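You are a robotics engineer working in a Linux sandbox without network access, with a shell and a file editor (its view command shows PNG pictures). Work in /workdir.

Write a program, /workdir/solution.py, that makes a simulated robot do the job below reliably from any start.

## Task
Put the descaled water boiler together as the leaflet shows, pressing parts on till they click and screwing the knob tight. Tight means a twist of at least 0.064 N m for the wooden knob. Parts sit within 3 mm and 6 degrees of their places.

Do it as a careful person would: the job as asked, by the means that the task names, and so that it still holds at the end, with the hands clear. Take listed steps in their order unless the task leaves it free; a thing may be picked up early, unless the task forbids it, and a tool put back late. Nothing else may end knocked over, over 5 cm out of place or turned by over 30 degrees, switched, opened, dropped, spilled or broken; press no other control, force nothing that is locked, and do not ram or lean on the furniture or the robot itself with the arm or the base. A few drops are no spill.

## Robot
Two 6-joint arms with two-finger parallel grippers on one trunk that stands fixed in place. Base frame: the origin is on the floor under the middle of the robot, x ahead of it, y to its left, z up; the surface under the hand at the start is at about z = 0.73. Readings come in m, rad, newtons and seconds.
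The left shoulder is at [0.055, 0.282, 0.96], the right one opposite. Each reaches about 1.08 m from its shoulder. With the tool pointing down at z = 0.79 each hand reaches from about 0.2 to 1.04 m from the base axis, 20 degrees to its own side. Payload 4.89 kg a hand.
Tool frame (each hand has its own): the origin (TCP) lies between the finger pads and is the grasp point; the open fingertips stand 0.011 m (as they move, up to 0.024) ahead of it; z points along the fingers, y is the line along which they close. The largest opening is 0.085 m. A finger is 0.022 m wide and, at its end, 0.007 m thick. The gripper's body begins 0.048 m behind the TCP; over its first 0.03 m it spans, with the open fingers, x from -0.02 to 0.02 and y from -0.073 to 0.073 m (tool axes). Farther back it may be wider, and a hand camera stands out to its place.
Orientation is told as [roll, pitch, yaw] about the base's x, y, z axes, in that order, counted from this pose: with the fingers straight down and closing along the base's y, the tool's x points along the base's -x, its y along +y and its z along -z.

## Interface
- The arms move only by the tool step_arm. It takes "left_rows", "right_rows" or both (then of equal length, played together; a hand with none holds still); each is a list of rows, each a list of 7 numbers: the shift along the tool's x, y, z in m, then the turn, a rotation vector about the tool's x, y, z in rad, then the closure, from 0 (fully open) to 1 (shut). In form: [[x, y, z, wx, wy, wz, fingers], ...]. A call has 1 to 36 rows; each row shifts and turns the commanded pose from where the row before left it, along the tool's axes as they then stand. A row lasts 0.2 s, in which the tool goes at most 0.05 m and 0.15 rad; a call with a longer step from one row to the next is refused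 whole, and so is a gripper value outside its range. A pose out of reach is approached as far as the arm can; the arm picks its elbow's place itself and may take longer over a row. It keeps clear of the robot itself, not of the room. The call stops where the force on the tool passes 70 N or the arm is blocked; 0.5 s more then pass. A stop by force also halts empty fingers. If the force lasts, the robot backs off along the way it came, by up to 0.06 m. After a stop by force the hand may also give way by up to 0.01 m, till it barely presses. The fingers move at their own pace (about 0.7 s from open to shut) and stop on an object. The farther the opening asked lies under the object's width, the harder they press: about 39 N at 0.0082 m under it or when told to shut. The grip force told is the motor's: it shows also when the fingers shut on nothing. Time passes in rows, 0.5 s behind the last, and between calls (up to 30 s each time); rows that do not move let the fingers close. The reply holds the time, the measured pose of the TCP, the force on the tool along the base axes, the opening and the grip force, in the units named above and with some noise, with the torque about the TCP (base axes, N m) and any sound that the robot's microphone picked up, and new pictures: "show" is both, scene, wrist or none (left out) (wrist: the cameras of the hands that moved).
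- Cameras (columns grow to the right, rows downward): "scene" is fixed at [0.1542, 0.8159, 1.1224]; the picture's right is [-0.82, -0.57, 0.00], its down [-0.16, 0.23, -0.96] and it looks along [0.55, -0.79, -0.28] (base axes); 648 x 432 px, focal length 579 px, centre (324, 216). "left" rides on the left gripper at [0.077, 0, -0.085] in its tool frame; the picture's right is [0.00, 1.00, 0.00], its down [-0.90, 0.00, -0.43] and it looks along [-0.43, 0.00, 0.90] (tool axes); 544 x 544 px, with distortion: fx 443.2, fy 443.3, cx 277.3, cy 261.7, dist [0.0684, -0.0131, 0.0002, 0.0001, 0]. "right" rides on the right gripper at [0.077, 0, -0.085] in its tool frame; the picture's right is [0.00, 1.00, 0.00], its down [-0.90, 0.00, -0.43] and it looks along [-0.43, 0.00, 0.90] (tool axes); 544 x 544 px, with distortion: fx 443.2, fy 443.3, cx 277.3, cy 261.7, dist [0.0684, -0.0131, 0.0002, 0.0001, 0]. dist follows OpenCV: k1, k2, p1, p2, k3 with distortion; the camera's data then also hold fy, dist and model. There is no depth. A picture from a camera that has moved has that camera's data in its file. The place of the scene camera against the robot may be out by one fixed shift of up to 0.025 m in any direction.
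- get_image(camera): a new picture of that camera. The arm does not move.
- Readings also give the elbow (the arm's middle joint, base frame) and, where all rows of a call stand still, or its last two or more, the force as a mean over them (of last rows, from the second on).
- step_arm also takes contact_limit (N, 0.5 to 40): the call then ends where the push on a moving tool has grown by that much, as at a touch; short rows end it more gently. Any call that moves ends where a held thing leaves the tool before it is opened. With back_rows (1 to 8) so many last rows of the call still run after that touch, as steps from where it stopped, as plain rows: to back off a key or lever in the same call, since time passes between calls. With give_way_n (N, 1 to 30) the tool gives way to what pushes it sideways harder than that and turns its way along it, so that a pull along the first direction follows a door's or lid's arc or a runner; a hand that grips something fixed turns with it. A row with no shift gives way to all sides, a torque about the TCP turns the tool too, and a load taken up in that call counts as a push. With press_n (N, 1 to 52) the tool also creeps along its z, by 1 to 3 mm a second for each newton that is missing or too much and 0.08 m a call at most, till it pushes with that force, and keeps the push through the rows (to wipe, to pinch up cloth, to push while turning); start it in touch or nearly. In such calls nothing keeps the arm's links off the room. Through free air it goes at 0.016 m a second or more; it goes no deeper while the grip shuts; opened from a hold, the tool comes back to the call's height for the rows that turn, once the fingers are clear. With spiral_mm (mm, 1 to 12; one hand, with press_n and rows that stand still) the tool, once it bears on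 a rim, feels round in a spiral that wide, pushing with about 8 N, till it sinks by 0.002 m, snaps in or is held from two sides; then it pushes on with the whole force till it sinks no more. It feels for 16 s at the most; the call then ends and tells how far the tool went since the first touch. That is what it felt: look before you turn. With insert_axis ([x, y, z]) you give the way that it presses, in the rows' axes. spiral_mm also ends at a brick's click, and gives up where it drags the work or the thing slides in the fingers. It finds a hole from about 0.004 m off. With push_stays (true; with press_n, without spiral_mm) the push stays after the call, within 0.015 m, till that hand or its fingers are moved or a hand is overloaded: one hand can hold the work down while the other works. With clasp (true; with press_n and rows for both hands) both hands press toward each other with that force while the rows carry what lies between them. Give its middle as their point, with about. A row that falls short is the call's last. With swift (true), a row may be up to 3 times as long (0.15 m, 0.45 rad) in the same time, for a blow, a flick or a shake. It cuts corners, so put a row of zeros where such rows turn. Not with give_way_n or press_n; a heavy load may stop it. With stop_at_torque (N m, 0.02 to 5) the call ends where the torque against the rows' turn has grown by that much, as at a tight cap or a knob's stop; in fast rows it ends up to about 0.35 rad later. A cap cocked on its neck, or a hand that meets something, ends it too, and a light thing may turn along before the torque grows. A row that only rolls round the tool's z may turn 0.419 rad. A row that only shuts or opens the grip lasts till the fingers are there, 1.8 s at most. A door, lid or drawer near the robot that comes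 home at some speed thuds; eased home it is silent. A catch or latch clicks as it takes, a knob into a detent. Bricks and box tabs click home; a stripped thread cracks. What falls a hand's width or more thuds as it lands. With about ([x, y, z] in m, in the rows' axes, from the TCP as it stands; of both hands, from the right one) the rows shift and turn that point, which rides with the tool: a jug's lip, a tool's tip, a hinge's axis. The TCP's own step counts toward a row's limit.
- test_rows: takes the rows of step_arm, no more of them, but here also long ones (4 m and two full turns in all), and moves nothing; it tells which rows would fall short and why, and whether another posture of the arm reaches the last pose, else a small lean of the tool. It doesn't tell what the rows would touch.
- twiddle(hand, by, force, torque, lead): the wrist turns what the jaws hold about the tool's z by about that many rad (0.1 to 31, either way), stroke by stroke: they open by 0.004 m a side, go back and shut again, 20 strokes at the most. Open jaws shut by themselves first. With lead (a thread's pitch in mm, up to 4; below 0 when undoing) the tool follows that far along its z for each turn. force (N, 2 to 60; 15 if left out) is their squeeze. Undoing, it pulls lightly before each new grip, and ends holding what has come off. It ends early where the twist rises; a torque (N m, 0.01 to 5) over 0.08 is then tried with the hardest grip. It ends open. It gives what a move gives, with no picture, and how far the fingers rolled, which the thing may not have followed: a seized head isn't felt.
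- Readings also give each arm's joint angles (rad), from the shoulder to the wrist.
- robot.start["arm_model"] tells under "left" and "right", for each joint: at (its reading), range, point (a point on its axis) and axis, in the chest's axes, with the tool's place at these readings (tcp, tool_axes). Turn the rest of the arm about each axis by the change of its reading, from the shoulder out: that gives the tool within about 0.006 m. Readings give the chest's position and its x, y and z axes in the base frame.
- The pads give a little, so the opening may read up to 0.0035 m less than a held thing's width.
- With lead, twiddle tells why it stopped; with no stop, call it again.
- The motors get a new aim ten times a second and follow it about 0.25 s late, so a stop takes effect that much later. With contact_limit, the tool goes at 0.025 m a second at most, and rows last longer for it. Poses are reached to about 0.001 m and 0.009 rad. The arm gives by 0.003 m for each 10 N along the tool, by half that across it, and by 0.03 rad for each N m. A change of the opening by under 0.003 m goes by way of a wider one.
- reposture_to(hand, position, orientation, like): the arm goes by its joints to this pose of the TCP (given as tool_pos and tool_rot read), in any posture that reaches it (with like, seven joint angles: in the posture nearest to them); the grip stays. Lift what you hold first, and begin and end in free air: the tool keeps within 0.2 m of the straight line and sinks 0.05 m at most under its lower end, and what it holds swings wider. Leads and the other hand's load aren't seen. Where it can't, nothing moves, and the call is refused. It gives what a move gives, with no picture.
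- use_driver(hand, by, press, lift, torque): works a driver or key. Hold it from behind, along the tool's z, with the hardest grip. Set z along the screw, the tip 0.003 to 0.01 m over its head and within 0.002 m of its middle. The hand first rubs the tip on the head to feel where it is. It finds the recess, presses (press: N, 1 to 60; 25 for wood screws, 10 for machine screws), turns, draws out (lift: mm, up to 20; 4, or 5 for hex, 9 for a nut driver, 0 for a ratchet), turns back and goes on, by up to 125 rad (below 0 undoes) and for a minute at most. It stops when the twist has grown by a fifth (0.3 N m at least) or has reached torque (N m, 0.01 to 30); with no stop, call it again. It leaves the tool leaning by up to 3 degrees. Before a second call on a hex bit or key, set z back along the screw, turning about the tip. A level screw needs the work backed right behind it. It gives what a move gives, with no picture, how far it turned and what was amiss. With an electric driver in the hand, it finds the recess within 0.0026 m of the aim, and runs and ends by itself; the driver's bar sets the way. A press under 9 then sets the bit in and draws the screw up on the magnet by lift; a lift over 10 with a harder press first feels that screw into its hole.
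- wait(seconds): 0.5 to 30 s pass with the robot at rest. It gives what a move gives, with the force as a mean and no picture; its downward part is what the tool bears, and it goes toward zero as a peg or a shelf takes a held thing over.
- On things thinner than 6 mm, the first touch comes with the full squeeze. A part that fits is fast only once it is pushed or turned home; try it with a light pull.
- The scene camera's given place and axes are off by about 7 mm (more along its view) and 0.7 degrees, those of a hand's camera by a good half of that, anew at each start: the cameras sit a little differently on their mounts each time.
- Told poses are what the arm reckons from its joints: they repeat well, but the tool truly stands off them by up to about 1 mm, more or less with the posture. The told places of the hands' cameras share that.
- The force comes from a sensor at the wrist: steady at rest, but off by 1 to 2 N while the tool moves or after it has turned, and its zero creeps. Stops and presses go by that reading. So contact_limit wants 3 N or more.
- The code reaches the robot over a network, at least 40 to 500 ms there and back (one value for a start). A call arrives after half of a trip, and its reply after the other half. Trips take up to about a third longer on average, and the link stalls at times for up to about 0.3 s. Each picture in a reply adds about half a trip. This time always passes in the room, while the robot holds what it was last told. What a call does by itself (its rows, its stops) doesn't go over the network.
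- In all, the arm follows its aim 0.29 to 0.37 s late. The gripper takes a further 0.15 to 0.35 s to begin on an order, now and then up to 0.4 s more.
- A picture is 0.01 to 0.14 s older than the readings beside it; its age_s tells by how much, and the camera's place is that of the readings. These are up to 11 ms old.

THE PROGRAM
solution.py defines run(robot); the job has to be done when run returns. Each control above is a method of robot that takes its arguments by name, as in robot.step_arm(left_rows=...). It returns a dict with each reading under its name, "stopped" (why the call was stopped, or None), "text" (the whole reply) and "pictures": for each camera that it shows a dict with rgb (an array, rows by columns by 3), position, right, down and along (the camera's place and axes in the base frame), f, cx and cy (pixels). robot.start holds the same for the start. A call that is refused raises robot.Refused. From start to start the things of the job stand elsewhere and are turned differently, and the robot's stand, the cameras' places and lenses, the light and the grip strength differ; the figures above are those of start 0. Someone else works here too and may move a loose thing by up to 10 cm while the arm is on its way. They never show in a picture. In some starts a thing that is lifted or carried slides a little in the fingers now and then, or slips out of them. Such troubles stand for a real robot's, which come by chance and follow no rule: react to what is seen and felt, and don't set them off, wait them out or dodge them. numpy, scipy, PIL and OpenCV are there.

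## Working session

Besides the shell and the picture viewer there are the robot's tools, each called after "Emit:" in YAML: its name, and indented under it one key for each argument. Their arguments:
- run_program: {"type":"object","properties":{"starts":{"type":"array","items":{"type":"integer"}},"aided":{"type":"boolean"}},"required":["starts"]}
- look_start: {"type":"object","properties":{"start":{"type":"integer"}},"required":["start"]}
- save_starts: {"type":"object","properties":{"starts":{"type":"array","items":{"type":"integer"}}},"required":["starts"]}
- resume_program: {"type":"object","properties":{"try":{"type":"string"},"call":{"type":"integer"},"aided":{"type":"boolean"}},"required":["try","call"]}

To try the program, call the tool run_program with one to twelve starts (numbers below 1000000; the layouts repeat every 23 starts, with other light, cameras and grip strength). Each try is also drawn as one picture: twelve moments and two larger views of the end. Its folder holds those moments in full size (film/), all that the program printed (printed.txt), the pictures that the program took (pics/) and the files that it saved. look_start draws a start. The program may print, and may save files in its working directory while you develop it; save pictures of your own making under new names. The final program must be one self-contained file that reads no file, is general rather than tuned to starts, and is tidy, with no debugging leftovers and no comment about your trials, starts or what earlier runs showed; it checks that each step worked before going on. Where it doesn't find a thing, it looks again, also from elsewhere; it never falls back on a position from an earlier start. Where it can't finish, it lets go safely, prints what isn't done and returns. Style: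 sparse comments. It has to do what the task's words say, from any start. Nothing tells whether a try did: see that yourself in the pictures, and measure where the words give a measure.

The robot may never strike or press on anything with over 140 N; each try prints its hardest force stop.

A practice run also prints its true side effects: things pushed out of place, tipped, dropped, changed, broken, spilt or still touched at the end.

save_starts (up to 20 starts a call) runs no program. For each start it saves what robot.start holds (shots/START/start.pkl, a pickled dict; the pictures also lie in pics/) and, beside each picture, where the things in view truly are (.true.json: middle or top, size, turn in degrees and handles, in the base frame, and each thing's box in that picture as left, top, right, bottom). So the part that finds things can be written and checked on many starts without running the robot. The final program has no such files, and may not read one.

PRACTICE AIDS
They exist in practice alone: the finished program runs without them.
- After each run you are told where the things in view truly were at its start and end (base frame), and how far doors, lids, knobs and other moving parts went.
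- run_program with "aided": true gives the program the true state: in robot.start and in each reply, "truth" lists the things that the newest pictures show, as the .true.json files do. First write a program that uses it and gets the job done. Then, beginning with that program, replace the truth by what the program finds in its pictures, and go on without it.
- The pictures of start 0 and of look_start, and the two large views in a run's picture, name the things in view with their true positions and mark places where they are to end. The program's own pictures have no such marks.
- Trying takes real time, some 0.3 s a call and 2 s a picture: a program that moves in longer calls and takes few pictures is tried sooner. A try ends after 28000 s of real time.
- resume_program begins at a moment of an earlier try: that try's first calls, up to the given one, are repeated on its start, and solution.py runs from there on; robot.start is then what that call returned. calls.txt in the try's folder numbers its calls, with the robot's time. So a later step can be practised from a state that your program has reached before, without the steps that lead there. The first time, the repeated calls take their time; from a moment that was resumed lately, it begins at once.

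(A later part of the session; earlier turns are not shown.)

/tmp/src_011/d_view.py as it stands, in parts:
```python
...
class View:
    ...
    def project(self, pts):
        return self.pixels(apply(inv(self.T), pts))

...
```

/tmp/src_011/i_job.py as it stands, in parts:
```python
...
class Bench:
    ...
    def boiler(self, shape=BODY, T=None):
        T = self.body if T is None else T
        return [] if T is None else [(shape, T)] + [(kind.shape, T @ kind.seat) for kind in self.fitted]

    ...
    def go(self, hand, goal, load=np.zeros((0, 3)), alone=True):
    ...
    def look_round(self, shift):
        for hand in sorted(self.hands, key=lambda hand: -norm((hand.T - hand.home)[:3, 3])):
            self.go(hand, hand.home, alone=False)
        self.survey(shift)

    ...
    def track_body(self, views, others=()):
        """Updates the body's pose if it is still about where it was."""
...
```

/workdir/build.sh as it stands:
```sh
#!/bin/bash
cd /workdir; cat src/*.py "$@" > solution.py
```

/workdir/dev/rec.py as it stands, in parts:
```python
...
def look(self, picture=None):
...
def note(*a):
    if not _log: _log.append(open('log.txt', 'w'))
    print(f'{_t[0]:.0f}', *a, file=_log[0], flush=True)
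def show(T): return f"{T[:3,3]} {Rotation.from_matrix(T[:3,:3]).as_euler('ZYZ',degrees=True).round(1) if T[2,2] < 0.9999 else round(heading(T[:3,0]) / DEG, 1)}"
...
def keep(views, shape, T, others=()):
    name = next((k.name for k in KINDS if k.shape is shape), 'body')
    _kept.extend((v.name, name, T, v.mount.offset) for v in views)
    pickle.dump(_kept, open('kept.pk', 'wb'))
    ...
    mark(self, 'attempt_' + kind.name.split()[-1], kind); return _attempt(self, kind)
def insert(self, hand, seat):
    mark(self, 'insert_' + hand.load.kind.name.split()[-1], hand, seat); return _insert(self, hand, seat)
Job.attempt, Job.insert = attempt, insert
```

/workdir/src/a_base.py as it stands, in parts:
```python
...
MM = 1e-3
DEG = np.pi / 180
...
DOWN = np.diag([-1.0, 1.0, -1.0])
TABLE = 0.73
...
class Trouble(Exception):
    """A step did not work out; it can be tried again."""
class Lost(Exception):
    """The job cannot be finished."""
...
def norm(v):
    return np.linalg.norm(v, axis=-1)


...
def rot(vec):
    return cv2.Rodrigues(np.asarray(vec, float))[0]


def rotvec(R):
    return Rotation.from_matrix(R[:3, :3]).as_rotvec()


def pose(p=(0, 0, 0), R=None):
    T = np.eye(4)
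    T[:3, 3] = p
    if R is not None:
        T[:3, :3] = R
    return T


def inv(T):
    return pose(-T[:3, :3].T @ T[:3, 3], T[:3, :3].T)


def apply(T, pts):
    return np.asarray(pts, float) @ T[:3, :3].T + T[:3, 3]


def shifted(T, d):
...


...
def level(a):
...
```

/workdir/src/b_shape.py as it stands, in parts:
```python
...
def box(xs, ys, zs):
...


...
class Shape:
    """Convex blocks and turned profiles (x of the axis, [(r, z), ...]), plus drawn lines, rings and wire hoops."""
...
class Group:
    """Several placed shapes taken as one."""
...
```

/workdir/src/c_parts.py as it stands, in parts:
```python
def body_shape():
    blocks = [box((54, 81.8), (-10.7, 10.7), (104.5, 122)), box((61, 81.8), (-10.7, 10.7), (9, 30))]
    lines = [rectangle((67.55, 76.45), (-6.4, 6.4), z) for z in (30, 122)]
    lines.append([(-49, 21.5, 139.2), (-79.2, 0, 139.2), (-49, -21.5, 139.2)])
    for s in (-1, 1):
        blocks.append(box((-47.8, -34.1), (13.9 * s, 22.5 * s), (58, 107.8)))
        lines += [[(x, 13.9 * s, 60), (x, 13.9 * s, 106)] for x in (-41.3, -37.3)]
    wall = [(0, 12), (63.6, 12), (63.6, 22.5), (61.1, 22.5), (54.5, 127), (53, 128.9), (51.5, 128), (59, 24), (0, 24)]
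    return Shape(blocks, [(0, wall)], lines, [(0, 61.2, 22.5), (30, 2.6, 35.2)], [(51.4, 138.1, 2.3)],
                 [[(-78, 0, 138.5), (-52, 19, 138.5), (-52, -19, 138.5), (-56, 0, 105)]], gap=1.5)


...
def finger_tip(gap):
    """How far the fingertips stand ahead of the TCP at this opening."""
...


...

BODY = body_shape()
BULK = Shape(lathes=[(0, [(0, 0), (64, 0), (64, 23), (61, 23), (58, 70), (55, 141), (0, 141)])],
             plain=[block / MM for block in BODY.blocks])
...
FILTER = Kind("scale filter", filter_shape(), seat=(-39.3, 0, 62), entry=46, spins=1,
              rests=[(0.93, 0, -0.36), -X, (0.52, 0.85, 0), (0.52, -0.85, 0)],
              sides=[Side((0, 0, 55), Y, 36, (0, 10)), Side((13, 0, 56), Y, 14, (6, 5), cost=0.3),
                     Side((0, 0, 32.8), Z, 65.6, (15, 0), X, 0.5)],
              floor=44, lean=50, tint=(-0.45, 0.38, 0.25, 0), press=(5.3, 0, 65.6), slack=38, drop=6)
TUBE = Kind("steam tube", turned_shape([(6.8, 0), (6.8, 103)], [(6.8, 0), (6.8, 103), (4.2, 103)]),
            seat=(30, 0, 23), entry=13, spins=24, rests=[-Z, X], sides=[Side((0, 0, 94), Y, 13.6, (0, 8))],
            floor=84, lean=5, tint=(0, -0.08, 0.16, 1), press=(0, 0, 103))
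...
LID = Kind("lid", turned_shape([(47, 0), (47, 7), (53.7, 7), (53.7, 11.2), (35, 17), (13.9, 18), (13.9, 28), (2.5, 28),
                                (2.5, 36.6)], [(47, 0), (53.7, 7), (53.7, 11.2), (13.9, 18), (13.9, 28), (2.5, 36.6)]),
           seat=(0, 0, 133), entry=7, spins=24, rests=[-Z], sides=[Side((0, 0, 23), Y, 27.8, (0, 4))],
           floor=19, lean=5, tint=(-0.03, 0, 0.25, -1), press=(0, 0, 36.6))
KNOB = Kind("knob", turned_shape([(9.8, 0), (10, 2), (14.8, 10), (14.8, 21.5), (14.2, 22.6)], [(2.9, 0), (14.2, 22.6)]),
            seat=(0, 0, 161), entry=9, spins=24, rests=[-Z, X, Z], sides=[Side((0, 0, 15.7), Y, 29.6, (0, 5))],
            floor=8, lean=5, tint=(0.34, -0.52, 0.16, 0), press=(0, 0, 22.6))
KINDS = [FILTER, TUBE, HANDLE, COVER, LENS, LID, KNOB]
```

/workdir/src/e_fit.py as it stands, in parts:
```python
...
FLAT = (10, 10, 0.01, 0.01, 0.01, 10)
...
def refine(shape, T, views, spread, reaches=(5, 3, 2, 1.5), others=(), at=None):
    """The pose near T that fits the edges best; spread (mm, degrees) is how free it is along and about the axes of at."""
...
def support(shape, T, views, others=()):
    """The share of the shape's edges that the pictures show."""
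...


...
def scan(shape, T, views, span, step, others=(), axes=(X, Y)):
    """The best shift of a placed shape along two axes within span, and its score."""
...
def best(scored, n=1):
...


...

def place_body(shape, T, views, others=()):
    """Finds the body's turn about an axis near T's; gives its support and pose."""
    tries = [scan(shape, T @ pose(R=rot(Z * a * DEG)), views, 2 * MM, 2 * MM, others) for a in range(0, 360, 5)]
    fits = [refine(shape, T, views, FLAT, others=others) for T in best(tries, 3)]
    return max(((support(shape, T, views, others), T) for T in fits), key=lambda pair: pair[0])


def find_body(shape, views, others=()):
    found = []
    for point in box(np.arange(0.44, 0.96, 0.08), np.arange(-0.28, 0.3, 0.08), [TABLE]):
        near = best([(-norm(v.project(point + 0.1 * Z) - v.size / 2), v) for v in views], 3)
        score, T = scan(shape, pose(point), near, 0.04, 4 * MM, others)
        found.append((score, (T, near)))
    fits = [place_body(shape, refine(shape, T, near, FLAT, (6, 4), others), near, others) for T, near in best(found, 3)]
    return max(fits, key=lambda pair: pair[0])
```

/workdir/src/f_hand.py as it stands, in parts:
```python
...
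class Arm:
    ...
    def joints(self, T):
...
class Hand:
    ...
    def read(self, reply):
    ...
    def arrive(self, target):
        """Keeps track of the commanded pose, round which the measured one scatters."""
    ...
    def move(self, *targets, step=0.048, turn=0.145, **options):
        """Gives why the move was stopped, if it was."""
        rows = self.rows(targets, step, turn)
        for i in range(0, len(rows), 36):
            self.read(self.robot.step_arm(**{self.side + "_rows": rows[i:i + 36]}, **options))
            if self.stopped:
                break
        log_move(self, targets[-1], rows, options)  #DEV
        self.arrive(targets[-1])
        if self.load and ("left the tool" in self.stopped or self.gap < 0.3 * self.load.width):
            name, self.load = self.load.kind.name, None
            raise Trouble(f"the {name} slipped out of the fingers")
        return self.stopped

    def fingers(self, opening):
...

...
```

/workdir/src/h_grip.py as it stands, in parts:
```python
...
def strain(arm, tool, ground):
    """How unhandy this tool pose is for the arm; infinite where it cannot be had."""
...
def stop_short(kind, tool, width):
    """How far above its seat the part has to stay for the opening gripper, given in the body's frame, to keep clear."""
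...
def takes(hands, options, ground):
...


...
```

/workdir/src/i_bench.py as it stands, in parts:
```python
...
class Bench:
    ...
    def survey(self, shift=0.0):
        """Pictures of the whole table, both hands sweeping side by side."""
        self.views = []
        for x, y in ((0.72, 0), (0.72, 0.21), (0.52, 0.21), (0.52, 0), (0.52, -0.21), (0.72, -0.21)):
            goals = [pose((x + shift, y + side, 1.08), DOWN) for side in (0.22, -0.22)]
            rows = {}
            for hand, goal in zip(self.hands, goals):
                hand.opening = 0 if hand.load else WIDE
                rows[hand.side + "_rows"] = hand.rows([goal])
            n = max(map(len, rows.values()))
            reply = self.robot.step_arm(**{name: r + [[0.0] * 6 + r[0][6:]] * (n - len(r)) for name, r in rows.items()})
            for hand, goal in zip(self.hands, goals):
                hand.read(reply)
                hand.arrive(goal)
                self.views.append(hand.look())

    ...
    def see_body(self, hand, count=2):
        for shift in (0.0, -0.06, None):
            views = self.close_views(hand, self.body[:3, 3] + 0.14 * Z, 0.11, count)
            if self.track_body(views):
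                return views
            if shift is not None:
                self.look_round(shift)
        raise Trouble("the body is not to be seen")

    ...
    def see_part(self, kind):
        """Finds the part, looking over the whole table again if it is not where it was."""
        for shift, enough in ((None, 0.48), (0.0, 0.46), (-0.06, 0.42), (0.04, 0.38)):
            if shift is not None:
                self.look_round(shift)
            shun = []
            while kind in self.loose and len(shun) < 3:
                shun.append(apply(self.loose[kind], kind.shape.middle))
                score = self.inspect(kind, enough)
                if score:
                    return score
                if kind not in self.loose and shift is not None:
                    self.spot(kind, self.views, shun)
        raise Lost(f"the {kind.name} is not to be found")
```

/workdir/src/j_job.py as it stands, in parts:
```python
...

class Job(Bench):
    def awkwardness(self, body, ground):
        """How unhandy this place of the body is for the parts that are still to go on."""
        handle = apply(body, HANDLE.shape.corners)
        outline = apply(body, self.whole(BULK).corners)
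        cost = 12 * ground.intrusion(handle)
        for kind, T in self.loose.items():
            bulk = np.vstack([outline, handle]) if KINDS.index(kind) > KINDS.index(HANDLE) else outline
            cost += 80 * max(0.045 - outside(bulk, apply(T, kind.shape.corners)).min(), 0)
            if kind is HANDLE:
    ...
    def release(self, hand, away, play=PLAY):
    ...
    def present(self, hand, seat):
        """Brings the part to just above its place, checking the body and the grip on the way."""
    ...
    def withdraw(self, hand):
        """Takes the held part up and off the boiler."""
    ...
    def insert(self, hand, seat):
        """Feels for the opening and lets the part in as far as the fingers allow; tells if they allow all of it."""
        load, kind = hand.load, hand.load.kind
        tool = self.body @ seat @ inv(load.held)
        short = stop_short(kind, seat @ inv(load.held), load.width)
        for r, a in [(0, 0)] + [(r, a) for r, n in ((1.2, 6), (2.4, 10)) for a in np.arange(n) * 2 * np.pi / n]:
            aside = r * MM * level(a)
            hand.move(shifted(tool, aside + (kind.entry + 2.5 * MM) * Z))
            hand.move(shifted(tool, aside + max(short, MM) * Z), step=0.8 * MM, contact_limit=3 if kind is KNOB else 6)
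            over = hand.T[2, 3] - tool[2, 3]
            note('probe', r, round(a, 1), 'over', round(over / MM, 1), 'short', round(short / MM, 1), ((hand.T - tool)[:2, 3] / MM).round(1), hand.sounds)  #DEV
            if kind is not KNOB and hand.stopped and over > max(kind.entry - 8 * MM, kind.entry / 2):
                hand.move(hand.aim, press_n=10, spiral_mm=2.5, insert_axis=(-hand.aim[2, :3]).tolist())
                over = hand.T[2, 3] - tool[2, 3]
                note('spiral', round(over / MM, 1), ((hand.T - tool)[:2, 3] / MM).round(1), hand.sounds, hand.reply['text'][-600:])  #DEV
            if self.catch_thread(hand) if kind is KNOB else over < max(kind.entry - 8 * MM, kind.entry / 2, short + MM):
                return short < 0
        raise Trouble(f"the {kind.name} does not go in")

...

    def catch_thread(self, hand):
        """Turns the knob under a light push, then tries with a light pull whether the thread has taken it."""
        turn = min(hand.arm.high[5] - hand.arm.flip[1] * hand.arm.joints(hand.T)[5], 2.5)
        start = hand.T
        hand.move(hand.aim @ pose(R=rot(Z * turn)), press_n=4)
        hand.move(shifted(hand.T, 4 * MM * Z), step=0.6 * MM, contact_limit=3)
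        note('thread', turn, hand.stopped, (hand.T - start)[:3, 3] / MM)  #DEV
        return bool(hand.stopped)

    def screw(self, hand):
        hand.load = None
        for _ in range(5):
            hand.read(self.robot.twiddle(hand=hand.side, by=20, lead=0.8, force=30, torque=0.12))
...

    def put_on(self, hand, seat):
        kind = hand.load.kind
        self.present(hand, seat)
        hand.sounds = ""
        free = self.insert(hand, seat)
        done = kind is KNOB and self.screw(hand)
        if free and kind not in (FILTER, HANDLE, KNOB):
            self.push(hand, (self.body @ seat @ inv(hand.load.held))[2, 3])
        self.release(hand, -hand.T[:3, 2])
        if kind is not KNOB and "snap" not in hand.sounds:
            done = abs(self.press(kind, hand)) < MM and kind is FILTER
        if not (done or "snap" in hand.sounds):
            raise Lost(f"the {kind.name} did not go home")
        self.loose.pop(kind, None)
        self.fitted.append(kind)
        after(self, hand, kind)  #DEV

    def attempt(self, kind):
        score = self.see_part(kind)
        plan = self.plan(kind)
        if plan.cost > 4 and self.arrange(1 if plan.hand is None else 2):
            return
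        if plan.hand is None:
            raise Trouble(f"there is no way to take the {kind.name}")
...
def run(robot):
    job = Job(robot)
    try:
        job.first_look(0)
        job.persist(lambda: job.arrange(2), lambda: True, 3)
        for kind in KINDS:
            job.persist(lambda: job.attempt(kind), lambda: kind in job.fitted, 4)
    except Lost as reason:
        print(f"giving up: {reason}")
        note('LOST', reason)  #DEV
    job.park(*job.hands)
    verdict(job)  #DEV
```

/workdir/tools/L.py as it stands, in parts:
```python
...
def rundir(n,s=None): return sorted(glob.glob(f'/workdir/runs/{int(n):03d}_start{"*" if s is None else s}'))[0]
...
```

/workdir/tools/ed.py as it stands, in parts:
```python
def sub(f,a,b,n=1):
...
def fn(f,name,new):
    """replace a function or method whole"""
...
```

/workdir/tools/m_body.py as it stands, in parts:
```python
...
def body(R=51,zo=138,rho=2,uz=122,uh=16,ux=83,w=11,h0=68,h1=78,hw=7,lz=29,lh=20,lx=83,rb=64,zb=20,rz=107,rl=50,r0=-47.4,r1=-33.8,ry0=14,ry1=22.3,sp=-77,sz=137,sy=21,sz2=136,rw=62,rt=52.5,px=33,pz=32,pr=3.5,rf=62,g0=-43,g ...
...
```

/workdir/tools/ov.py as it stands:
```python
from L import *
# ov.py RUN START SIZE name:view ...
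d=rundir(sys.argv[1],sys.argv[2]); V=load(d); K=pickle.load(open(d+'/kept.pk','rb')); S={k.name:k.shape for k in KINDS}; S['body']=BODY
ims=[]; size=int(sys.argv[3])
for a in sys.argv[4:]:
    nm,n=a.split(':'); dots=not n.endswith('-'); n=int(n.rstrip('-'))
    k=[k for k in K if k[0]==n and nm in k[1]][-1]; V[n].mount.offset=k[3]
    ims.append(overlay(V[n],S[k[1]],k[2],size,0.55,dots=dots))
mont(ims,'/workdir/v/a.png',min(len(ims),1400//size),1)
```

```bash
cd /workdir && W=210 ./lg 19 1
```

```text
769 turn -0.1 -0.05 [-0.15  0.11  0.01] [0.3 0.2 0. ]  115.0 -153.0 -0.236
772 turn -0.1 -0.04 [-0.07  0.01 -0.01] [0.2 0.9 0.2]  121.0 -153.0 -0.136
774 turn -0.1 0.0 [-0.03 -0.09 -0.01] [-0.4  0.4  0. ]  126.0 -153.0 -0.038
777 turn -0.1 0.04 [-0.09 -0.05  0.05] [-0.3  0.1 -0.2]  132.0 -153.0 0.063
780 turn -0.1 0.04 [-0.07 -0.06  0.05] [-0.4  0.8 -0.1]  138.0 -153.0 0.162
783 turn -0.1 0.06 [-0.02 -0.05  0.08] [-0.2  0.4  0.4]  141.0 -153.0 0.202
786 turn -0.1 0.1 [-0.04 -0.08  0.09] [-0.4  0.4 -0.5]  141.0 -153.0 0.295
789 turn 0.1 0.08 [-0.02 -0.07  0.07] [-0.4  0.2 -0.1]  141.0 -153.0 0.199
792 turn 0.1 0.06 [-0.05 -0.02  0.05] [-0.1  0.5 -0.1]  141.0 -153.0 0.101
794 turn 0.1 0.04 [-0.02 -0.04  0.05] [-0.2  0.2  0. ]  141.0 -153.0 0.002
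797 turn 0.1 0.02 [-0.06 -0.01  0.01] [-0.1  0.6  0.3]  141.0 -153.0 -0.094
800 turn 0.1 0.03 [-0.1  -0.07  0.01] [-0.4  0.7  0.3]  141.0 -153.0 -0.197
803 turn 0.1 0.01 [ 0.   -0.04  0.  ] [-0.2  0.2  0. ]  141.0 -153.0 -0.297
806 turn 0.1 0.0 [-0.03 -0.01 -0.01] [0.  0.3 0.5]  141.0 -153.0 -0.398
809 turn 0.1 0.01 [-0.06 -0.05  0.  ] [1.1 0.7 3. ]  141.0 -153.0 -0.501
812 turn 0.1 -0.04 [ 0.01 -0.06 -0.03] [-0.1 -0.2  0.8]  141.0 -153.0 -0.597
815 turn 0.1 -0.05 [ 0.01 -0.09 -0.08] [ 0.4 -0.2  2.9]  141.0 -153.0 -0.696
818 turn 0.1 -0.07 [-0.01 -0.03 -0.06] [-0.1 -0.1  0.9]  141.0 -153.0 -0.798
823 turn 0.1 -0.03 [-0.05 -0.03 -0.05] [-2.9  1.5 12.9]  135.0 -153.0 -0.895
826 turn 0.1 -0.04 [-0.07  0.03 -0.06] [-2.3  1.6 13. ]  129.0 -153.0 -0.993
829 turn 0.1 -0.05 [-0.05 -0.01 -0.05] [-1.8  1.7 13.1]  123.0 -153.0 -1.098
832 turn 0.1 -0.05 [-0.08 -0.05 -0.05] [-0.2  0.5 12.6]  118.0 -153.0 -1.199
834 turn 0.1 -0.05 [-0.06 -0.04 -0.08] [ 0.9  0.1 12.1]  116.0 -153.0 -1.299
837 turn 0.1 -0.07 [-0.05 -0.02 -0.07] [ 1.5  2.2 13. ]  114.0 -153.0 -1.396
840 turn 0.1 -0.05 [-0.04 -0.14 -0.07] [ 3.2  0.6 12.2]  111.0 -153.0 -1.494
843 turn 0.1 -0.04 [-0.06 -0.1  -0.09] [ 4.2  0.3 12.5]  110.0 -153.0 -1.595
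846 turn 0.1 -0.06 [-0.05 -0.13 -0.08] [ 5.7 -0.8 12.7]  109.0 -153.0 -1.696
849 turn 0.1 -0.03 [-0.08 -0.1  -0.08] [ 5.4 -0.9 12.1]  108.0 -153.0 -1.796
```

```bash
cd /workdir/tools && python3 - <<'EOF'
from ed import *
sub('i_bench','''        for x, y in ((0.72, 0), (0.72, 0.21), (0.52, 0.21), (0.52, 0), (0.52, -0.21), (0.72, -0.21)):
            goals = [pose((x + shift, y + side, 1.08), DOWN) for side in (0.22, -0.22)]''','''        for (x, way), y in itertools.product(((0.72, 1), (0.56, -1), (0.4, 1)), (-0.21, 0, 0.21)):
            goals = [pose((x + shift, way * y + side, 1.08), DOWN) for side in (0.22, -0.22)]''')
sub('i_bench','(0.0, -0.06, None)','(0.0, -0.05, None)'); sub('i_bench','(-0.06, 0.42)','(-0.05, 0.42)')
fn('e_fit','find_body','''
def find_body(shape, views):
    """Looks all over the table for the boiler's round outline, then for its turn."""
    found = []
    for point in box(np.arange(0.44, 0.96, 0.08), np.arange(-0.28, 0.3, 0.08), [TABLE]):
        near = best([(-norm(v.project(point + 0.1 * Z) - v.size / 2), v) for v in views], 3)
        score, T = scan(ROUND, pose(point), near, 0.04, 4 * MM)
        found.append((score, (T, near)))
    fits = [place_body(shape, refine(ROUND, T, near, FLAT, (6, 4)), near) for T, near in best(found, 3)]
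    return max(fits, key=lambda pair: pair[0])
''')
fn('e_fit','place_body','''
def place_body(shape, T, views):
    """Finds the body's turn about an axis near T's; gives its support and pose."""
    tries = [scan(shape, T @ pose(R=rot(Z * a * DEG)), views, 2 * MM, 2 * MM) for a in range(0, 360, 4)]
    fits = [refine(shape, T, views, FLAT) for T in best(tries, 3)]
    return max(((support(shape, T, views), T) for T in fits), key=lambda pair: pair[0])
''')
sub('c_parts','''    wall = [(0, 12), (63.6, 12), (63.6, 22.5), (61.1, 22.5), (54.5, 127), (53, 128.9), (51.5, 128), (59, 24), (0, 24)]
    return Shape(blocks, [(0, wall)], lines, [(0, 61.2, 22.5), (30, 2.6, 35.2)], [(51.4, 138.1, 2.3)],''','''    return Shape(blocks, [(0, WALL)], lines, [(0, 61.2, 22.5), (30, 2.6, 35.2)], [RIM],''')
sub('c_parts','''BODY = body_shape()
''','''WALL = [(0, 12), (63.6, 12), (63.6, 22.5), (61.1, 22.5), (54.5, 127), (53, 128.9), (51.5, 128), (59, 24), (0, 24)]
RIM = (51.4, 138.1, 2.3)
BODY = body_shape()
ROUND = Shape(lathes=[(0, WALL)], rings=[(0, 61.2, 22.5)], hoops=[RIM], gap=1.5)
''')
sub('f_hand','''        self.arrive(targets[-1])
        if self.load''','''        self.arrive(targets[-1])
        if "press_n" in options:
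            self.aim = self.T if self.stopped else shifted(self.T, -0.4 * MM * options["press_n"] * Z)
        if self.load''')
fn('j_job','insert','''
    def insert(self, hand, seat):
        """Feels for the opening in small hops, which do not drag the boiler, and lets the part in."""
        load, kind = hand.load, hand.load.kind
        tool = self.body @ seat @ inv(load.held)
        short = max(stop_short(kind, seat @ inv(load.held), load.width), MM)
        clear, inside = kind.entry + 2.5 * MM, max(kind.entry - 8 * MM, kind.entry / 2, short + MM)

        def height():
            return hand.T[2, 3] - tool[2, 3]

        def hop(aside):
            hand.move(shifted(hand.aim, (tool[2, 3] + clear - hand.aim[2, 3]) * Z), shifted(tool, aside + clear * Z), step=2 * MM)
            hand.move(shifted(tool, aside + short * Z), step=0.8 * MM, contact_limit=3 if kind is KNOB else 5)
            note('probe', (aside[:2] / MM).round(1), ((hand.T - tool)[:3, 3] / MM).round(1), 'short', round(short / MM, 1), hand.sounds)  #DEV
            return height()

        felt = []
        for aside in HOPS:
            felt.append(hop(aside))
            if self.catch_thread(hand) if kind is KNOB else height() < inside:
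                return True
            if kind is not KNOB and np.ptp(felt) > 1.2 * MM:
                if felt[-1] > min(felt) and hop(HOPS[np.argmin(felt)]) < inside:
                    return True
                hand.move(hand.aim, press_n=6, spiral_mm=2, insert_axis=(-hand.aim[2, :3]).tolist())
                note('spiral', ((hand.T - tool)[:3, 3] / MM).round(1), hand.sounds)  #DEV
                return height() < inside
        return False
''')
sub('j_job','''class Job(Bench):
''','''HOPS = [r * MM * level(2 * np.pi * i / n) for r, n in ((0, 1), (1.2, 6), (2.4, 10)) for i in range(n)]
TIGHT = 0.095


class Job(Bench):
    def snapped(self):
        return any("snap" in hand.sounds for hand in self.hands)

''')
fn('j_job','push','''
    def push(self, kind, hand, home):
        """Presses down, harder each time, till the part is in; the tool is then at about the height home."""
        for force in (8, 20, 38):
            if self.snapped() or hand.T[2, 3] < home - 3 * MM:
                break
            hand.move(shifted(hand.aim, (home - hand.aim[2, 3] - (2 + 0.5 * force) * MM) * Z), step=1.2 * MM, contact_limit=force)
            note('push', force, round((hand.T[2, 3] - home) / MM, 1), hand.sounds)  #DEV
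            if kind is FILTER and hand.stopped and abs(hand.T[2, 3] - home) < 1.5 * MM:
                return True
        return self.snapped()
''')
fn('j_job','press','''
    def press(self, kind):
        """Presses a part that stands in its place home with the shut fingertips."""
        ground, top = self.ground(), apply(kind.seat, kind.press) + finger_tip(0) * Z
        hand, tool = min(((hand, pose(top, rot(Z * a) @ DOWN)) for hand in self.hands for a in (0, np.pi)),
                         key=lambda way: strain(way[0].arm, self.body @ way[1], ground) + norm((way[0].T - self.body)[:3, 3]))
        self.loose[kind] = shifted(self.body @ kind.seat, kind.entry * Z)
        hand.opening = 0.04
        self.go(hand, shifted(self.body @ tool, (kind.entry + 0.025) * Z))
        view = hand.look()
        view.screens.append((kind.shape, self.body @ kind.seat))
        if not self.track_body([view], 0.4):
            self.look_round()
            raise Trouble("the body has moved")
        T = refine(kind.shape, self.body @ kind.seat, [view], (0.2, 0.2, 5, 0.5, 0.5, 0.5), (12, 8, 5, 3, 2), self.boiler())  #DEV
        note('sits', view.name, round(support(kind.shape, T, [view], self.boiler()), 2), ((inv(self.body @ kind.seat) @ T)[:3, 3] / MM).round(1))  #DEV
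        keep([view], kind.shape, T, self.boiler())  #DEV
        tool = self.body @ tool
        hand.fingers(0)
        hand.move(shifted(tool, (kind.entry + 5 * MM) * Z), shifted(tool, 5 * MM * Z), contact_limit=4)
        done = self.push(kind, hand, tool[2, 3])
        hand.move(shifted(tool, 0.04 * Z))
        return done
''')
fn('j_job','catch_thread','''
    def catch_thread(self, hand):
        """Turns the knob under a light push, then tries with a light pull whether the thread has taken it."""
        turn = min(hand.arm.high[5] - hand.arm.flip[1] * hand.arm.joints(hand.T)[5], 2)
        hand.move(hand.aim @ pose(R=rot(Z * turn)), press_n=4)
        start = hand.T
        hand.move(shifted(start, 2.5 * MM * Z), step=0.6 * MM)
        note('thread', turn, hand.force, (hand.T - start)[:3, 3] / MM)  #DEV
        rise = hand.T[2, 3] - start[2, 3]
        hand.move(start)
        return rise < 1.5 * MM
''')
fn('j_job','screw','''
    def twist(self, hand):
        """Turns the knob a little further and gives the twist that this takes."""
        hand.fingers(0)
        held = []
        for _ in range(3):
            hand.move(hand.aim @ pose(R=rot(Z * 0.025)), turn=0.025)
            held.append(hand.torque[2])
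        free = []
        for _ in range(3):
            hand.fingers(0.04)
            free.append(hand.torque[2])
        note('twist', held, free, hand.sounds)  #DEV
        return np.mean(held) - np.mean(free)

    def screw(self, hand):
        hand.load, rolled = None, 0
        hand.fingers(0.04)
        while rolled < 70:
            hand.move(shifted(hand.aim, (TABLE + 0.172 + finger_tip(0.03) - hand.aim[2, 3]) * Z), contact_limit=4)
            hand.read(reply := self.robot.twiddle(hand=hand.side, by=12.5, lead=0.9, force=15, torque=0.08))
            note('twiddle', (hand.T[:3, 3] - self.body[:3, 3]) / MM, hand.stopped, hand.reply.get('fingers rolled'), hand.sounds)  #DEV
            hand.aim, rolled = hand.T, rolled + max(abs(reply["fingers rolled"]), 3)
            if "nothing" in hand.stopped:
                break
            for _ in range(8 if hand.stopped else 0):
                twist = self.twist(hand)
                if twist > TIGHT:
                    return True
                if twist < 0.03:
                    break
        return False
''')
fn('j_job','put_on','''
    def put_on(self, hand, seat):
        load, kind = hand.load, hand.load.kind
        for again in (True, False):
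            self.present(hand, seat)
            for each in self.hands:
                each.sounds = ""
            if self.insert(hand, seat):
                break
            if not again:
                raise Trouble(f"the {kind.name} does not go in")
            self.withdraw(hand)
        tool, done = seat @ inv(load.held), False
        if kind is KNOB:
            done = self.screw(hand)
        elif kind in (TUBE, LID) and stop_short(kind, tool, load.width) < 0:
            done = self.push(kind, hand, (self.body @ tool)[2, 3])
        self.release(hand, -hand.T[:3, 2])
        if not (done or kind is not KNOB and (self.snapped() or self.press(kind))):
            raise Lost(f"the {kind.name} did not go home")
        self.loose.pop(kind, None)
        self.fitted.append(kind)
''')
sub('j_job',"lambda: kind in job.fitted, 4)","lambda: kind in job.fitted, 8)")
EOF
cat > t11.py <<'EOF'
from L import *
V=load(rundir(14,9)); S=V[38:50]
whole=Group([(BODY,pose())]+[(k.shape,k.seat) for k in KINDS[:3]])
t=time.time(); s,T=find_body(whole,S); print(s,show(T),time.time()-t)
for r,st in ((14,9),(14,7),(14,1),(14,14),(13,3)):
    s,T=find_body(Group([(BODY,pose())]),load(rundir(r,st))[2:14]); print(s,show(T))
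EOF
python3 t11.py; cd ..; ./build.sh dev/rec.py
```

```text
0.6060473089216952 [0.6173 0.0733 0.73  ] [ -0.   -0.  -83.9] 12.74920392036438
0.6858455451833376 [0.6172 0.0732 0.73  ] [ -0.   -0.  -83.9]
0.651997372892063 [0.6863 0.0307 0.73  ] [ -0.    0.  -76.4]
0.6734736879301436 [0.6548 0.0331 0.73  ] [  0.  -0. -94.]
0.5381503639082403 [0.5907 0.0723 0.73  ] [ -0.    0.  -86.4]
0.6607951774316325 [0.7385 0.1163 0.73  ] [  -0.    -0.  -110.7]
```

Emit:
run_program:
  starts: [23,25,27,28,29,31,32,33]
  aided: true

```text
start 23: the program crashed; ended at 230 s after 104 calls; force stops 0; side effects: none; picture: runs/020_start23/film.png
truly, at the start (base frame, m): water boiler body middle [0.633, 0.011, 0.8], turned -88.0 degrees; scale filter middle [0.487, 0.128, 0.742], turned 81.0 degrees; steam tube middle [0.522, 0.21, 0.789], turned -91.0 degrees; water boiler handle middle [0.577, -0.187, 0.75], turned -91.0 degrees; switch cover middle [0.617, -0.373, 0.747], turned 101.0 degrees; lamp lens middle [0.693, -0.347, 0.748], turned -142.0 degrees; water boiler lid middle [0.689, 0.342, 0.756], turned -67.0 degrees; wooden knob middle [0.57, 0.35, 0.749], turned -152.0 degrees; boiler handle board middle [0.591, -0.239, 0.738], turned -91.0 degrees; boiler lid board middle [0.594, 0.298, 0.744], turned -91.0 degrees; cup middle [0.864, -0.117, 0.767], turned -86.0 degrees; saucer middle [0.863, -0.1, 0.741], turned -90.0 degrees; silver sachet middle [0.837, 0.048, 0.733]
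truly, at the end (base frame, m): water boiler body middle [0.633, 0.011, 0.8], turned -88.0 degrees; scale filter middle [0.487, 0.128, 0.742], turned 81.0 degrees; steam tube middle [0.522, 0.21, 0.789], turned -91.0 degrees; water boiler handle middle [0.577, -0.187, 0.75], turned -91.0 degrees; switch cover middle [0.617, -0.373, 0.747], turned 101.0 degrees; water boiler lid middle [0.689, 0.342, 0.756], turned -67.0 degrees; wooden knob middle [0.57, 0.35, 0.749], turned -152.0 degrees; silver sachet middle [0.837, 0.048, 0.733]; cup middle [0.864, -0.117, 0.767], turned -86.0 degrees; saucer middle [0.863, -0.1, 0.741], turned -90.0 degrees; boiler handle board middle [0.591, -0.239, 0.738], turned -91.0 degrees; boiler lid board middle [0.594, 0.298, 0.744], turned -91.0 degrees
truly, parts that move: kettle lid turns from 0 (shut) to 82 (open) degrees: -0 at the start, -0 to -0 on the way, -0 at the end; kettle switch turns from 0 (shut) to 14 (open) degrees: 0 at the start, 0 to 0 on the way, 0 at the end
Traceback (most recent call last):
  File "solution.py", line 1772, in run
    def run(robot): _run(Counted(robot))
                    ~~~~^^^^^^^^^^^^^^^^
  File "solution.py", line 1706, in run
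    job.first_look(0)
    ~~~~~~~~~~~~~~^^^
  File "solution.py", line 1216, in first_look
    self.body = calibrate(self.see_body(hand, 3), self.body)
                          ~~~~~~~~~~~~~^^^^^^^^^
  File "solution.py", line 1321, in see_body
    raise Trouble("the body is not to be seen")
<run_path>.Trouble: the body is not to be seen

start 25: the program ran to its end; ended at 668 s after 241 calls; force stops 0; side effects: none; picture: runs/020_start25/film.png
truly, at the start (base frame, m): water boiler body middle [0.743, 0.103, 0.8], turned 87.0 degrees; scale filter middle [0.631, 0.52, 0.737], turned 135.0 degrees; steam tube middle [0.63, 0.278, 0.789], turned -80.0 degrees; water boiler handle middle [0.65, -0.104, 0.75], turned -89.0 degrees; switch cover middle [0.777, -0.109, 0.747], turned 48.0 degrees; lamp lens middle [0.798, -0.27, 0.748], turned -3.0 degrees; water boiler lid middle [0.795, 0.453, 0.756], turned 26.0 degrees; wooden knob middle [0.691, 0.341, 0.749], turned -58.0 degrees; boiler handle board middle [0.666, -0.155, 0.738], turned -89.0 degrees; boiler lid board middle [0.683, 0.379, 0.744], turned -80.0 degrees; cup middle [0.914, -0.017, 0.767], turned -86.0 degrees
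truly, at the end (base frame, m): water boiler body middle [0.702, 0.111, 0.8], turned -61.0 degrees; water boiler handle middle [0.75, 0.025, 0.807], turned -61.0 degrees; switch cover middle [0.753, 0.02, 0.872], turned -61.0 degrees; lamp lens middle [0.738, 0.046, 0.872], turned 86.0 degrees; water boiler lid middle [0.701, 0.113, 0.882], turned 100.0 degrees; wooden knob middle [0.701, 0.113, 0.903], turned 32.0 degrees
truly, parts that move: kettle lid turns from 0 (shut) to 82 (open) degrees: -0 at the start, -0 to -0 on the way, -0 at the end; kettle switch turns from 0 (shut) to 14 (open) degrees: 0 at the start, 0 to 0 on the way, 0 at the end
fitted 7 pics 72 cpu 69

start 27: the program ran to its end; ended at 689 s after 241 calls; force stops 0; side effects: none; picture: runs/020_start27/film.png
truly, at the start (base frame, m): water boiler body middle [0.66, 0.027, 0.8], turned -92.0 degrees; scale filter middle [0.745, 0.44, 0.739], turned -108.0 degrees; steam tube middle [0.602, 0.192, 0.789], turned -83.0 degrees; water boiler handle middle [0.63, -0.175, 0.75], turned -93.0 degrees; switch cover middle [0.6, -0.283, 0.747], turned -115.0 degrees; lamp lens middle [0.705, -0.036, 0.737], turned 173.0 degrees; water boiler lid middle [0.796, 0.229, 0.756], turned -77.0 degrees; wooden knob middle [0.566, 0.334, 0.749], turned -102.0 degrees; boiler lid board middle [0.661, 0.289, 0.744], turned -83.0 degrees; boiler handle board middle [0.643, -0.228, 0.738], turned -93.0 degrees; cup middle [0.914, -0.117, 0.767], turned -86.0 degrees; saucer middle [0.913, -0.1, 0.741], turned -90.0 degrees; kettle lid middle [1.04, -0.306, 0.924], turned to -0.0 degrees (shut 0.0, open 82.0); silver sachet middle [0.887, 0.048, 0.733]
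truly, at the end (base frame, m): water boiler body middle [0.635, 0.048, 0.8], turned -157.0 degrees; water boiler handle middle [0.544, 0.01, 0.807], turned -157.0 degrees; switch cover middle [0.538, 0.008, 0.872], turned 23.0 degrees; lamp lens middle [0.566, 0.019, 0.872], turned 22.0 degrees; water boiler lid middle [0.636, 0.049, 0.882], turned -115.0 degrees; wooden knob middle [0.636, 0.049, 0.903], turned -134.0 degrees
truly, parts that move: kettle lid turns from 0 (shut) to 82 (open) degrees: -0 at the start, -0 to -0 on the way, -0 at the end; kettle switch turns from 0 (shut) to 14 (open) degrees: 0 at the start, 0 to 0 on the way, 0 at the end
fitted 7 pics 72 cpu 62

start 28: the program ran to its end; ended at 916 s after 378 calls; force stops 0; side effects: none; picture: runs/020_start28/film.png
truly, at the start (base frame, m): water boiler body middle [0.692, -0.075, 0.8], turned 43.0 degrees; scale filter middle [0.573, 0.358, 0.737], turned -145.0 degrees; steam tube middle [0.566, 0.106, 0.789], turned -89.0 degrees; water boiler handle middle [0.645, -0.297, 0.75], turned -96.0 degrees; switch cover middle [0.63, -0.381, 0.747], turned -164.0 degrees; lamp lens middle [0.63, -0.466, 0.748], turned -79.0 degrees; water boiler lid middle [0.66, 0.144, 0.756], turned 19.0 degrees; wooden knob middle [0.526, 0.146, 0.749], turned 114.0 degrees; boiler handle board middle [0.654, -0.351, 0.738], turned -96.0 degrees; boiler lid board middle [0.635, 0.197, 0.744], turned -89.0 degrees; kettle lid middle [1.04, -0.405, 0.924], turned to -0.0 degrees (shut 0.0, open 82.0); cup middle [0.914, -0.217, 0.767], turned -86.0 degrees
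truly, at the end (base frame, m): water boiler body middle [0.631, -0.044, 0.8], turned -154.0 degrees; water boiler handle middle [0.542, -0.087, 0.807], turned -154.0 degrees; switch cover middle [0.536, -0.09, 0.872], turned -154.0 degrees; lamp lens middle [0.563, -0.077, 0.872], turned 142.0 degrees; water boiler lid middle [0.632, -0.044, 0.882], turned 175.0 degrees; wooden knob middle [0.632, -0.044, 0.903], turned -84.0 degrees
truly, parts that move: kettle lid turns from 0 (shut) to 82 (open) degrees: -0 at the start, -0 to -0 on the way, -0 at the end
fitted 7 pics 129 cpu 97

start 29: the program crashed; ended at 288 s after 113 calls; force stops 0; side effects: none; picture: runs/020_start29/film.png
truly, at the start (base frame, m): water boiler body middle [0.731, 0.023, 0.8], turned -97.0 degrees; scale filter middle [0.816, 0.211, 0.742], turned -47.0 degrees; steam tube middle [0.68, 0.21, 0.789], turned -92.0 degrees; water boiler handle middle [0.678, -0.191, 0.75], turned -93.0 degrees; switch cover middle [0.709, -0.409, 0.738], turned -168.0 degrees; lamp lens middle [0.804, -0.334, 0.748], turned 124.0 degrees; water boiler lid middle [0.836, 0.355, 0.756], turned 176.0 degrees; wooden knob middle [0.764, 0.105, 0.741], turned 79.0 degrees; boiler lid board middle [0.753, 0.298, 0.744], turned -92.0 degrees; boiler handle board middle [0.69, -0.244, 0.738], turned -93.0 degrees
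truly, at the end (base frame, m): water boiler body middle [0.731, 0.023, 0.8], turned -97.0 degrees; scale filter middle [0.816, 0.211, 0.742], turned -47.0 degrees; steam tube middle [0.68, 0.21, 0.789], turned -92.0 degrees; water boiler handle middle [0.678, -0.191, 0.75], turned -93.0 degrees; switch cover middle [0.709, -0.409, 0.738], turned -168.0 degrees; lamp lens middle [0.804, -0.334, 0.748], turned 124.0 degrees; water boiler lid middle [0.836, 0.355, 0.756], turned 176.0 degrees; wooden knob middle [0.764, 0.105, 0.741], turned 79.0 degrees; silver sachet middle [0.937, 0.048, 0.733]; cup middle [0.964, -0.117, 0.767], turned -86.0 degrees; saucer middle [0.963, -0.1, 0.741], turned -90.0 degrees; boiler handle board middle [0.69, -0.244, 0.738], turned -93.0 degrees; boiler lid board middle [0.753, 0.298, 0.744], turned -92.0 degrees; water boiler leaflet middle [1.091, 0.219, 0.863], turned -85.0 degrees; serving board middle [0.765, 0.013, 0.55], turned -90.0 degrees
truly, parts that move: kettle lid turns from 0 (shut) to 82 (open) degrees: -0 at the start, -0 to -0 on the way, -0 at the end
Traceback (most recent call last):
  File "solution.py", line 1772, in run
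    def run(robot): _run(Counted(robot))
                    ~~~~^^^^^^^^^^^^^^^^
  File "solution.py", line 1706, in run
    job.first_look(0)
    ~~~~~~~~~~~~~~^^^
  File "solution.py", line 1216, in first_look
    self.body = calibrate(self.see_body(hand, 3), self.body)
                          ~~~~~~~~~~~~~^^^^^^^^^
  File "solution.py", line 1321, in see_body
    raise Trouble("the body is not to be seen")
<run_path>.Trouble: the body is not to be seen

start 31: the program crashed; ended at 219 s after 104 calls; force stops 0; side effects: none; picture: runs/020_start31/film.png
truly, at the start (base frame, m): water boiler body middle [0.597, -0.032, 0.8], turned -14.0 degrees; scale filter middle [0.62, 0.169, 0.742], turned 155.0 degrees; steam tube middle [0.479, 0.129, 0.789], turned -88.0 degrees; water boiler handle middle [0.564, -0.227, 0.75], turned -91.0 degrees; switch cover middle [0.419, -0.279, 0.738], turned 87.0 degrees; lamp lens middle [0.601, -0.307, 0.748], turned -56.0 degrees; water boiler lid middle [0.441, 0.301, 0.756], turned 139.0 degrees; wooden knob middle [0.7, 0.105, 0.741], turned -158.0 degrees; boiler lid board middle [0.545, 0.222, 0.744], turned -88.0 degrees; boiler handle board middle [0.579, -0.279, 0.738], turned -91.0 degrees; cup middle [0.814, -0.167, 0.767], turned -86.0 degrees; saucer middle [0.813, -0.15, 0.741], turned -90.0 degrees; kettle lid middle [0.94, -0.356, 0.924], turned to -0.0 degrees (shut 0.0, open 82.0)
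truly, at the end (base frame, m): water boiler body middle [0.597, -0.032, 0.8], turned -14.0 degrees; scale filter middle [0.62, 0.169, 0.742], turned 155.0 degrees; steam tube middle [0.479, 0.129, 0.789], turned -88.0 degrees; water boiler handle middle [0.564, -0.227, 0.75], turned -91.0 degrees; switch cover middle [0.419, -0.279, 0.738], turned 87.0 degrees; lamp lens middle [0.601, -0.307, 0.748], turned -56.0 degrees; water boiler lid middle [0.441, 0.301, 0.756], turned 139.0 degrees; wooden knob middle [0.7, 0.105, 0.741], turned -158.0 degrees; silver sachet middle [0.783, -0.005, 0.733]; cup middle [0.814, -0.167, 0.767], turned -86.0 degrees; saucer middle [0.813, -0.15, 0.741], turned -90.0 degrees; boiler handle board middle [0.579, -0.279, 0.738], turned -91.0 degrees; boiler lid board middle [0.545, 0.222, 0.744], turned -88.0 degrees; water boiler leaflet middle [0.927, 0.21, 0.863], turned -88.0 degrees; serving board middle [0.615, -0.037, 0.55], turned -90.0 degrees
truly, parts that move: kettle lid turns from 0 (shut) to 82 (open) degrees: -0 at the start, -0 to -0 on the way, -0 at the end; kettle switch turns from 0 (shut) to 14 (open) degrees: 0 at the start, 0 to 0 on the way, 0 at the end
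Traceback (most recent call last):
  File "solution.py", line 1772, in run
    def run(robot): _run(Counted(robot))
                    ~~~~^^^^^^^^^^^^^^^^
  File "solution.py", line 1706, in run
    job.first_look(0)
    ~~~~~~~~~~~~~~^^^
  File "solution.py", line 1216, in first_look
    self.body = calibrate(self.see_body(hand, 3), self.body)
                          ~~~~~~~~~~~~~^^^^^^^^^
  File "solution.py", line 1321, in see_body
    raise Trouble("the body is not to be seen")
<run_path>.Trouble: the body is not to be seen

start 32: the program ran to its end; ended at 727 s after 264 calls; force stops 0; side effects: none; picture: runs/020_start32/film.png
truly, at the start (base frame, m): water boiler body middle [0.617, 0.072, 0.8], turned -84.0 degrees; scale filter middle [0.593, 0.21, 0.742], turned 11.0 degrees; steam tube middle [0.476, 0.251, 0.789], turned -87.0 degrees; water boiler handle middle [0.54, -0.155, 0.75], turned -95.0 degrees; switch cover middle [0.401, -0.047, 0.743], turned -12.0 degrees; lamp lens middle [0.64, -0.146, 0.748], turned 41.0 degrees; water boiler lid middle [0.565, 0.42, 0.756], turned -91.0 degrees; wooden knob middle [0.533, 0.271, 0.749], turned 81.0 degrees; boiler lid board middle [0.541, 0.345, 0.744], turned -87.0 degrees; boiler handle board middle [0.551, -0.208, 0.738], turned -95.0 degrees; cup middle [0.814, -0.067, 0.767], turned -86.0 degrees; saucer middle [0.813, -0.05, 0.741], turned -90.0 degrees; kettle lid middle [0.94, -0.256, 0.924], turned to -0.0 degrees (shut 0.0, open 82.0)
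truly, at the end (base frame, m): water boiler body middle [0.619, 0.071, 0.8], turned -90.0 degrees; water boiler handle middle [0.619, -0.027, 0.807], turned -90.0 degrees; switch cover middle [0.619, -0.033, 0.872], turned 90.0 degrees; lamp lens middle [0.619, -0.003, 0.872], turned 85.0 degrees; water boiler lid middle [0.619, 0.073, 0.882], turned -134.0 degrees; wooden knob middle [0.619, 0.073, 0.903], turned 53.0 degrees; boiler lid board middle [0.541, 0.345, 0.744], turned -87.0 degrees
truly, parts that move: kettle lid turns from 0 (shut) to 82 (open) degrees: -0 at the start, -0 to -0 on the way, -0 at the end; kettle switch turns from 0 (shut) to 14 (open) degrees: 0 at the start, 0 to 0 on the way, 0 at the end
fitted 7 pics 89 cpu 135

start 33: the program crashed; ended at 302 s after 111 calls; force stops 0; side effects: none; picture: runs/020_start33/film.png
truly, at the start (base frame, m): water boiler body middle [0.661, 0.088, 0.8], turned 25.0 degrees; scale filter middle [0.725, 0.305, 0.742], turned 24.0 degrees; steam tube middle [0.569, 0.28, 0.789], turned -94.0 degrees; water boiler handle middle [0.632, -0.171, 0.75], turned -81.0 degrees; switch cover middle [0.726, -0.231, 0.747], turned -85.0 degrees; lamp lens middle [0.54, -0.283, 0.748], turned -120.0 degrees; water boiler lid middle [0.604, 0.434, 0.756], turned 139.0 degrees; wooden knob middle [0.685, 0.283, 0.749], turned -129.0 degrees; boiler lid board middle [0.646, 0.364, 0.744], turned -94.0 degrees; boiler handle board middle [0.656, -0.22, 0.738], turned -81.0 degrees; cup middle [0.914, -0.067, 0.767], turned -86.0 degrees
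truly, at the end (base frame, m): water boiler body middle [0.661, 0.088, 0.8], turned 25.0 degrees; scale filter middle [0.725, 0.305, 0.742], turned 24.0 degrees; steam tube middle [0.569, 0.28, 0.789], turned -94.0 degrees; water boiler handle middle [0.632, -0.171, 0.75], turned -81.0 degrees; switch cover middle [0.726, -0.231, 0.747], turned -85.0 degrees; lamp lens middle [0.54, -0.283, 0.748], turned -120.0 degrees; water boiler lid middle [0.604, 0.434, 0.756], turned 139.0 degrees; wooden knob middle [0.685, 0.283, 0.749], turned -129.0 degrees; silver sachet middle [0.887, 0.098, 0.733]; cup middle [0.914, -0.067, 0.767], turned -86.0 degrees; boiler lid board middle [0.646, 0.364, 0.744], turned -94.0 degrees; saucer middle [0.913, -0.05, 0.741], turned -90.0 degrees; boiler handle board middle [0.656, -0.22, 0.738], turned -81.0 degrees; serving board middle [0.715, 0.063, 0.55], turned -90.0 degrees
truly, parts that move: kettle lid turns from 0 (shut) to 82 (open) degrees: -0 at the start, -0 to -0 on the way, -0 at the end; kettle switch turns from 0 (shut) to 14 (open) degrees: 0 at the start, 0 to 0 on the way, 0 at the end
Traceback (most recent call last):
  File "solution.py", line 1772, in run
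    def run(robot): _run(Counted(robot))
                    ~~~~^^^^^^^^^^^^^^^^
  File "solution.py", line 1706, in run
    job.first_look(0)
    ~~~~~~~~~~~~~~^^^
  File "solution.py", line 1216, in first_look
    self.body = calibrate(self.see_body(hand, 3), self.body)
                          ~~~~~~~~~~~~~^^^^^^^^^
  File "solution.py", line 1321, in see_body
    raise Trouble("the body is not to be seen")
<run_path>.Trouble: the body is not to be seen
```

```bash
cd /workdir; for s in 23 29 31 33; do echo == $s; ./lg 20 $s | head -4 | cut -c1-140; done; cd tools; cat > t12.py <<'EOF'
from L import *
for s in (23,25,27,28,29,31,32,33):
    d=rundir(20,s); out=[]
    for f in sorted(glob.glob(d+'/v*.pkl'))[20:30]:
        p=pickle.load(open(f,'rb')); o=p['offset']; t=f"{p['side'][0]} {(o[:3,3]/MM).round(1)} {(rotvec(o)/DEG).round(2)}"
        if t not in out: out.append(t)
    print(s,*out)
EOF
python3 t12.py; python3 ov.py 20 23 460 body:20 body:21 body:22
```

```text
== 23
0 boards ['[ 0.5906 -0.2425  0.73  ] -1.2', '[0.5935 0.2968 0.73  ] -1.3'] body 0.57 [0.6329 0.013  0.73  ] -88.5
71 body 20 0.37 [ 2.  -0.4] -0.2
78 boards ['[ 0.591 -0.242  0.73 ] -1.1', '[0.5936 0.2968 0.73  ] -1.3'] body 0.49 [0.6333 0.0131 0.73  ] -88.7
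150 body 41 0.34 [ 1.4 -0.6] 0.0
== 29
0 boards ['[0.7541 0.2951 0.73  ] -0.6', '[ 0.6867 -0.2449  0.73  ] -3.3'] body 0.55 [0.7299 0.0239 0.73  ] -96.7
78 body 20 0.48 [1.6 0.5] -0.9
106 body 23 0.34 [3.1 0.8] -2.7
114 boards ['[0.7538 0.2947 0.73  ] -0.6', '[ 0.6898 -0.243   0.73  ] -3.3'] body 0.54 [0.7314 0.0244 0.73  ] -97.1
== 31
0 boards ['[0.5434 0.2213 0.73  ] 2.4', '[ 0.5829 -0.2754  0.73  ] -2.1'] body 0.49 [ 0.5953 -0.0318  0.73  ] -14.3
68 body 20 0.26 [-0.2 -0.3] -1.0
74 boards ['[0.5434 0.221  0.73  ] 2.2', '[ 0.5822 -0.2743  0.73  ] -1.7'] body 0.5 [ 0.5952 -0.032   0.73  ] -14.4
143 body 41 0.27 [-0.1  0.6] -0.9
== 33
0 boards ['[ 0.653  -0.2193  0.73  ] 9.0', '[0.6443 0.3675 0.73  ] -4.7'] body 0.51 [0.6569 0.088  0.73  ] 24.7
85 body 20 0.45 [ 2.1 -0.1] 0.5
112 body 23 0.36 [ 1.3 -1. ] 2.4
120 boards ['[ 0.6551 -0.2189  0.73  ] 8.8', '[0.6447 0.3675 0.73  ] -4.6'] body 0.49 [0.6592 0.0877 0.73  ] 24.6
23 r [ 2.9 -0.6  7.6] [0.18 0.17 0.36] l [-1.3  0.3  1.6] [ 0.28  0.08 -0.6 ]
25 r [-0.3  1.7 -5.4] [-0.13  0.26 -0.12] l [ 0.6 -1.   0.9] [0.27 0.16 0.09] l [ 0.7 -1.1  0.9] [0.26 0.16 0.1 ]
27 r [-1.4 -2.4 -6.3] [ 0.77 -0.06 -0.05] l [-2.5  0.3 -6.8] [ 0.56 -0.35  0.11] r [-1.3 -2.6 -6.2] [ 0.61 -0.11 -0.05] l [-3.7 -0.6 -6.7] [ 0.15  0.13 -0.03]
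28 r [-0.1  1.4 11.4] [0.25 0.44 0.21] l [ 0.7 -0.7 -3.6] [-0.17  0.27 -0.16] r [-0.3  1.5 11.4] [0.27 0.5  0.22] l [ 0.9 -0.9 -3.5] [-0.29  0.2  -0.1 ]
29 r [-1.4 -5.7 -2.1] [ 0.2  -0.09  0.3 ] l [0.5 0.2 4.4] [-0.26  0.13 -1.77] r [-2.1 -6.5 -1.7] [-0.29  0.19  0.19]
31 r [ 3.4 -1.4 -7. ] [-0.56 -0.17  1.84] l [-0.1  4.1 -3. ] [ 0.04 -0.11 -0.27]
32 r [ 2.4  2.1 -1.6] [0.65 0.64 0.33] l [-0.5  0.9 -3.8] [ 0.19  0.03 -0.11] l [-0.3  0.3 -3.6] [-0.14 -0.03 -0.07]
33 r [-4.9  1.6  0.4] [-0.01  0.03  0.2 ] l [1.6 1.5 6.7] [ 0.1  -0.15  1.1 ] r [-4.9  1.   0.6] [-0.34 -0.01  0.11]
```

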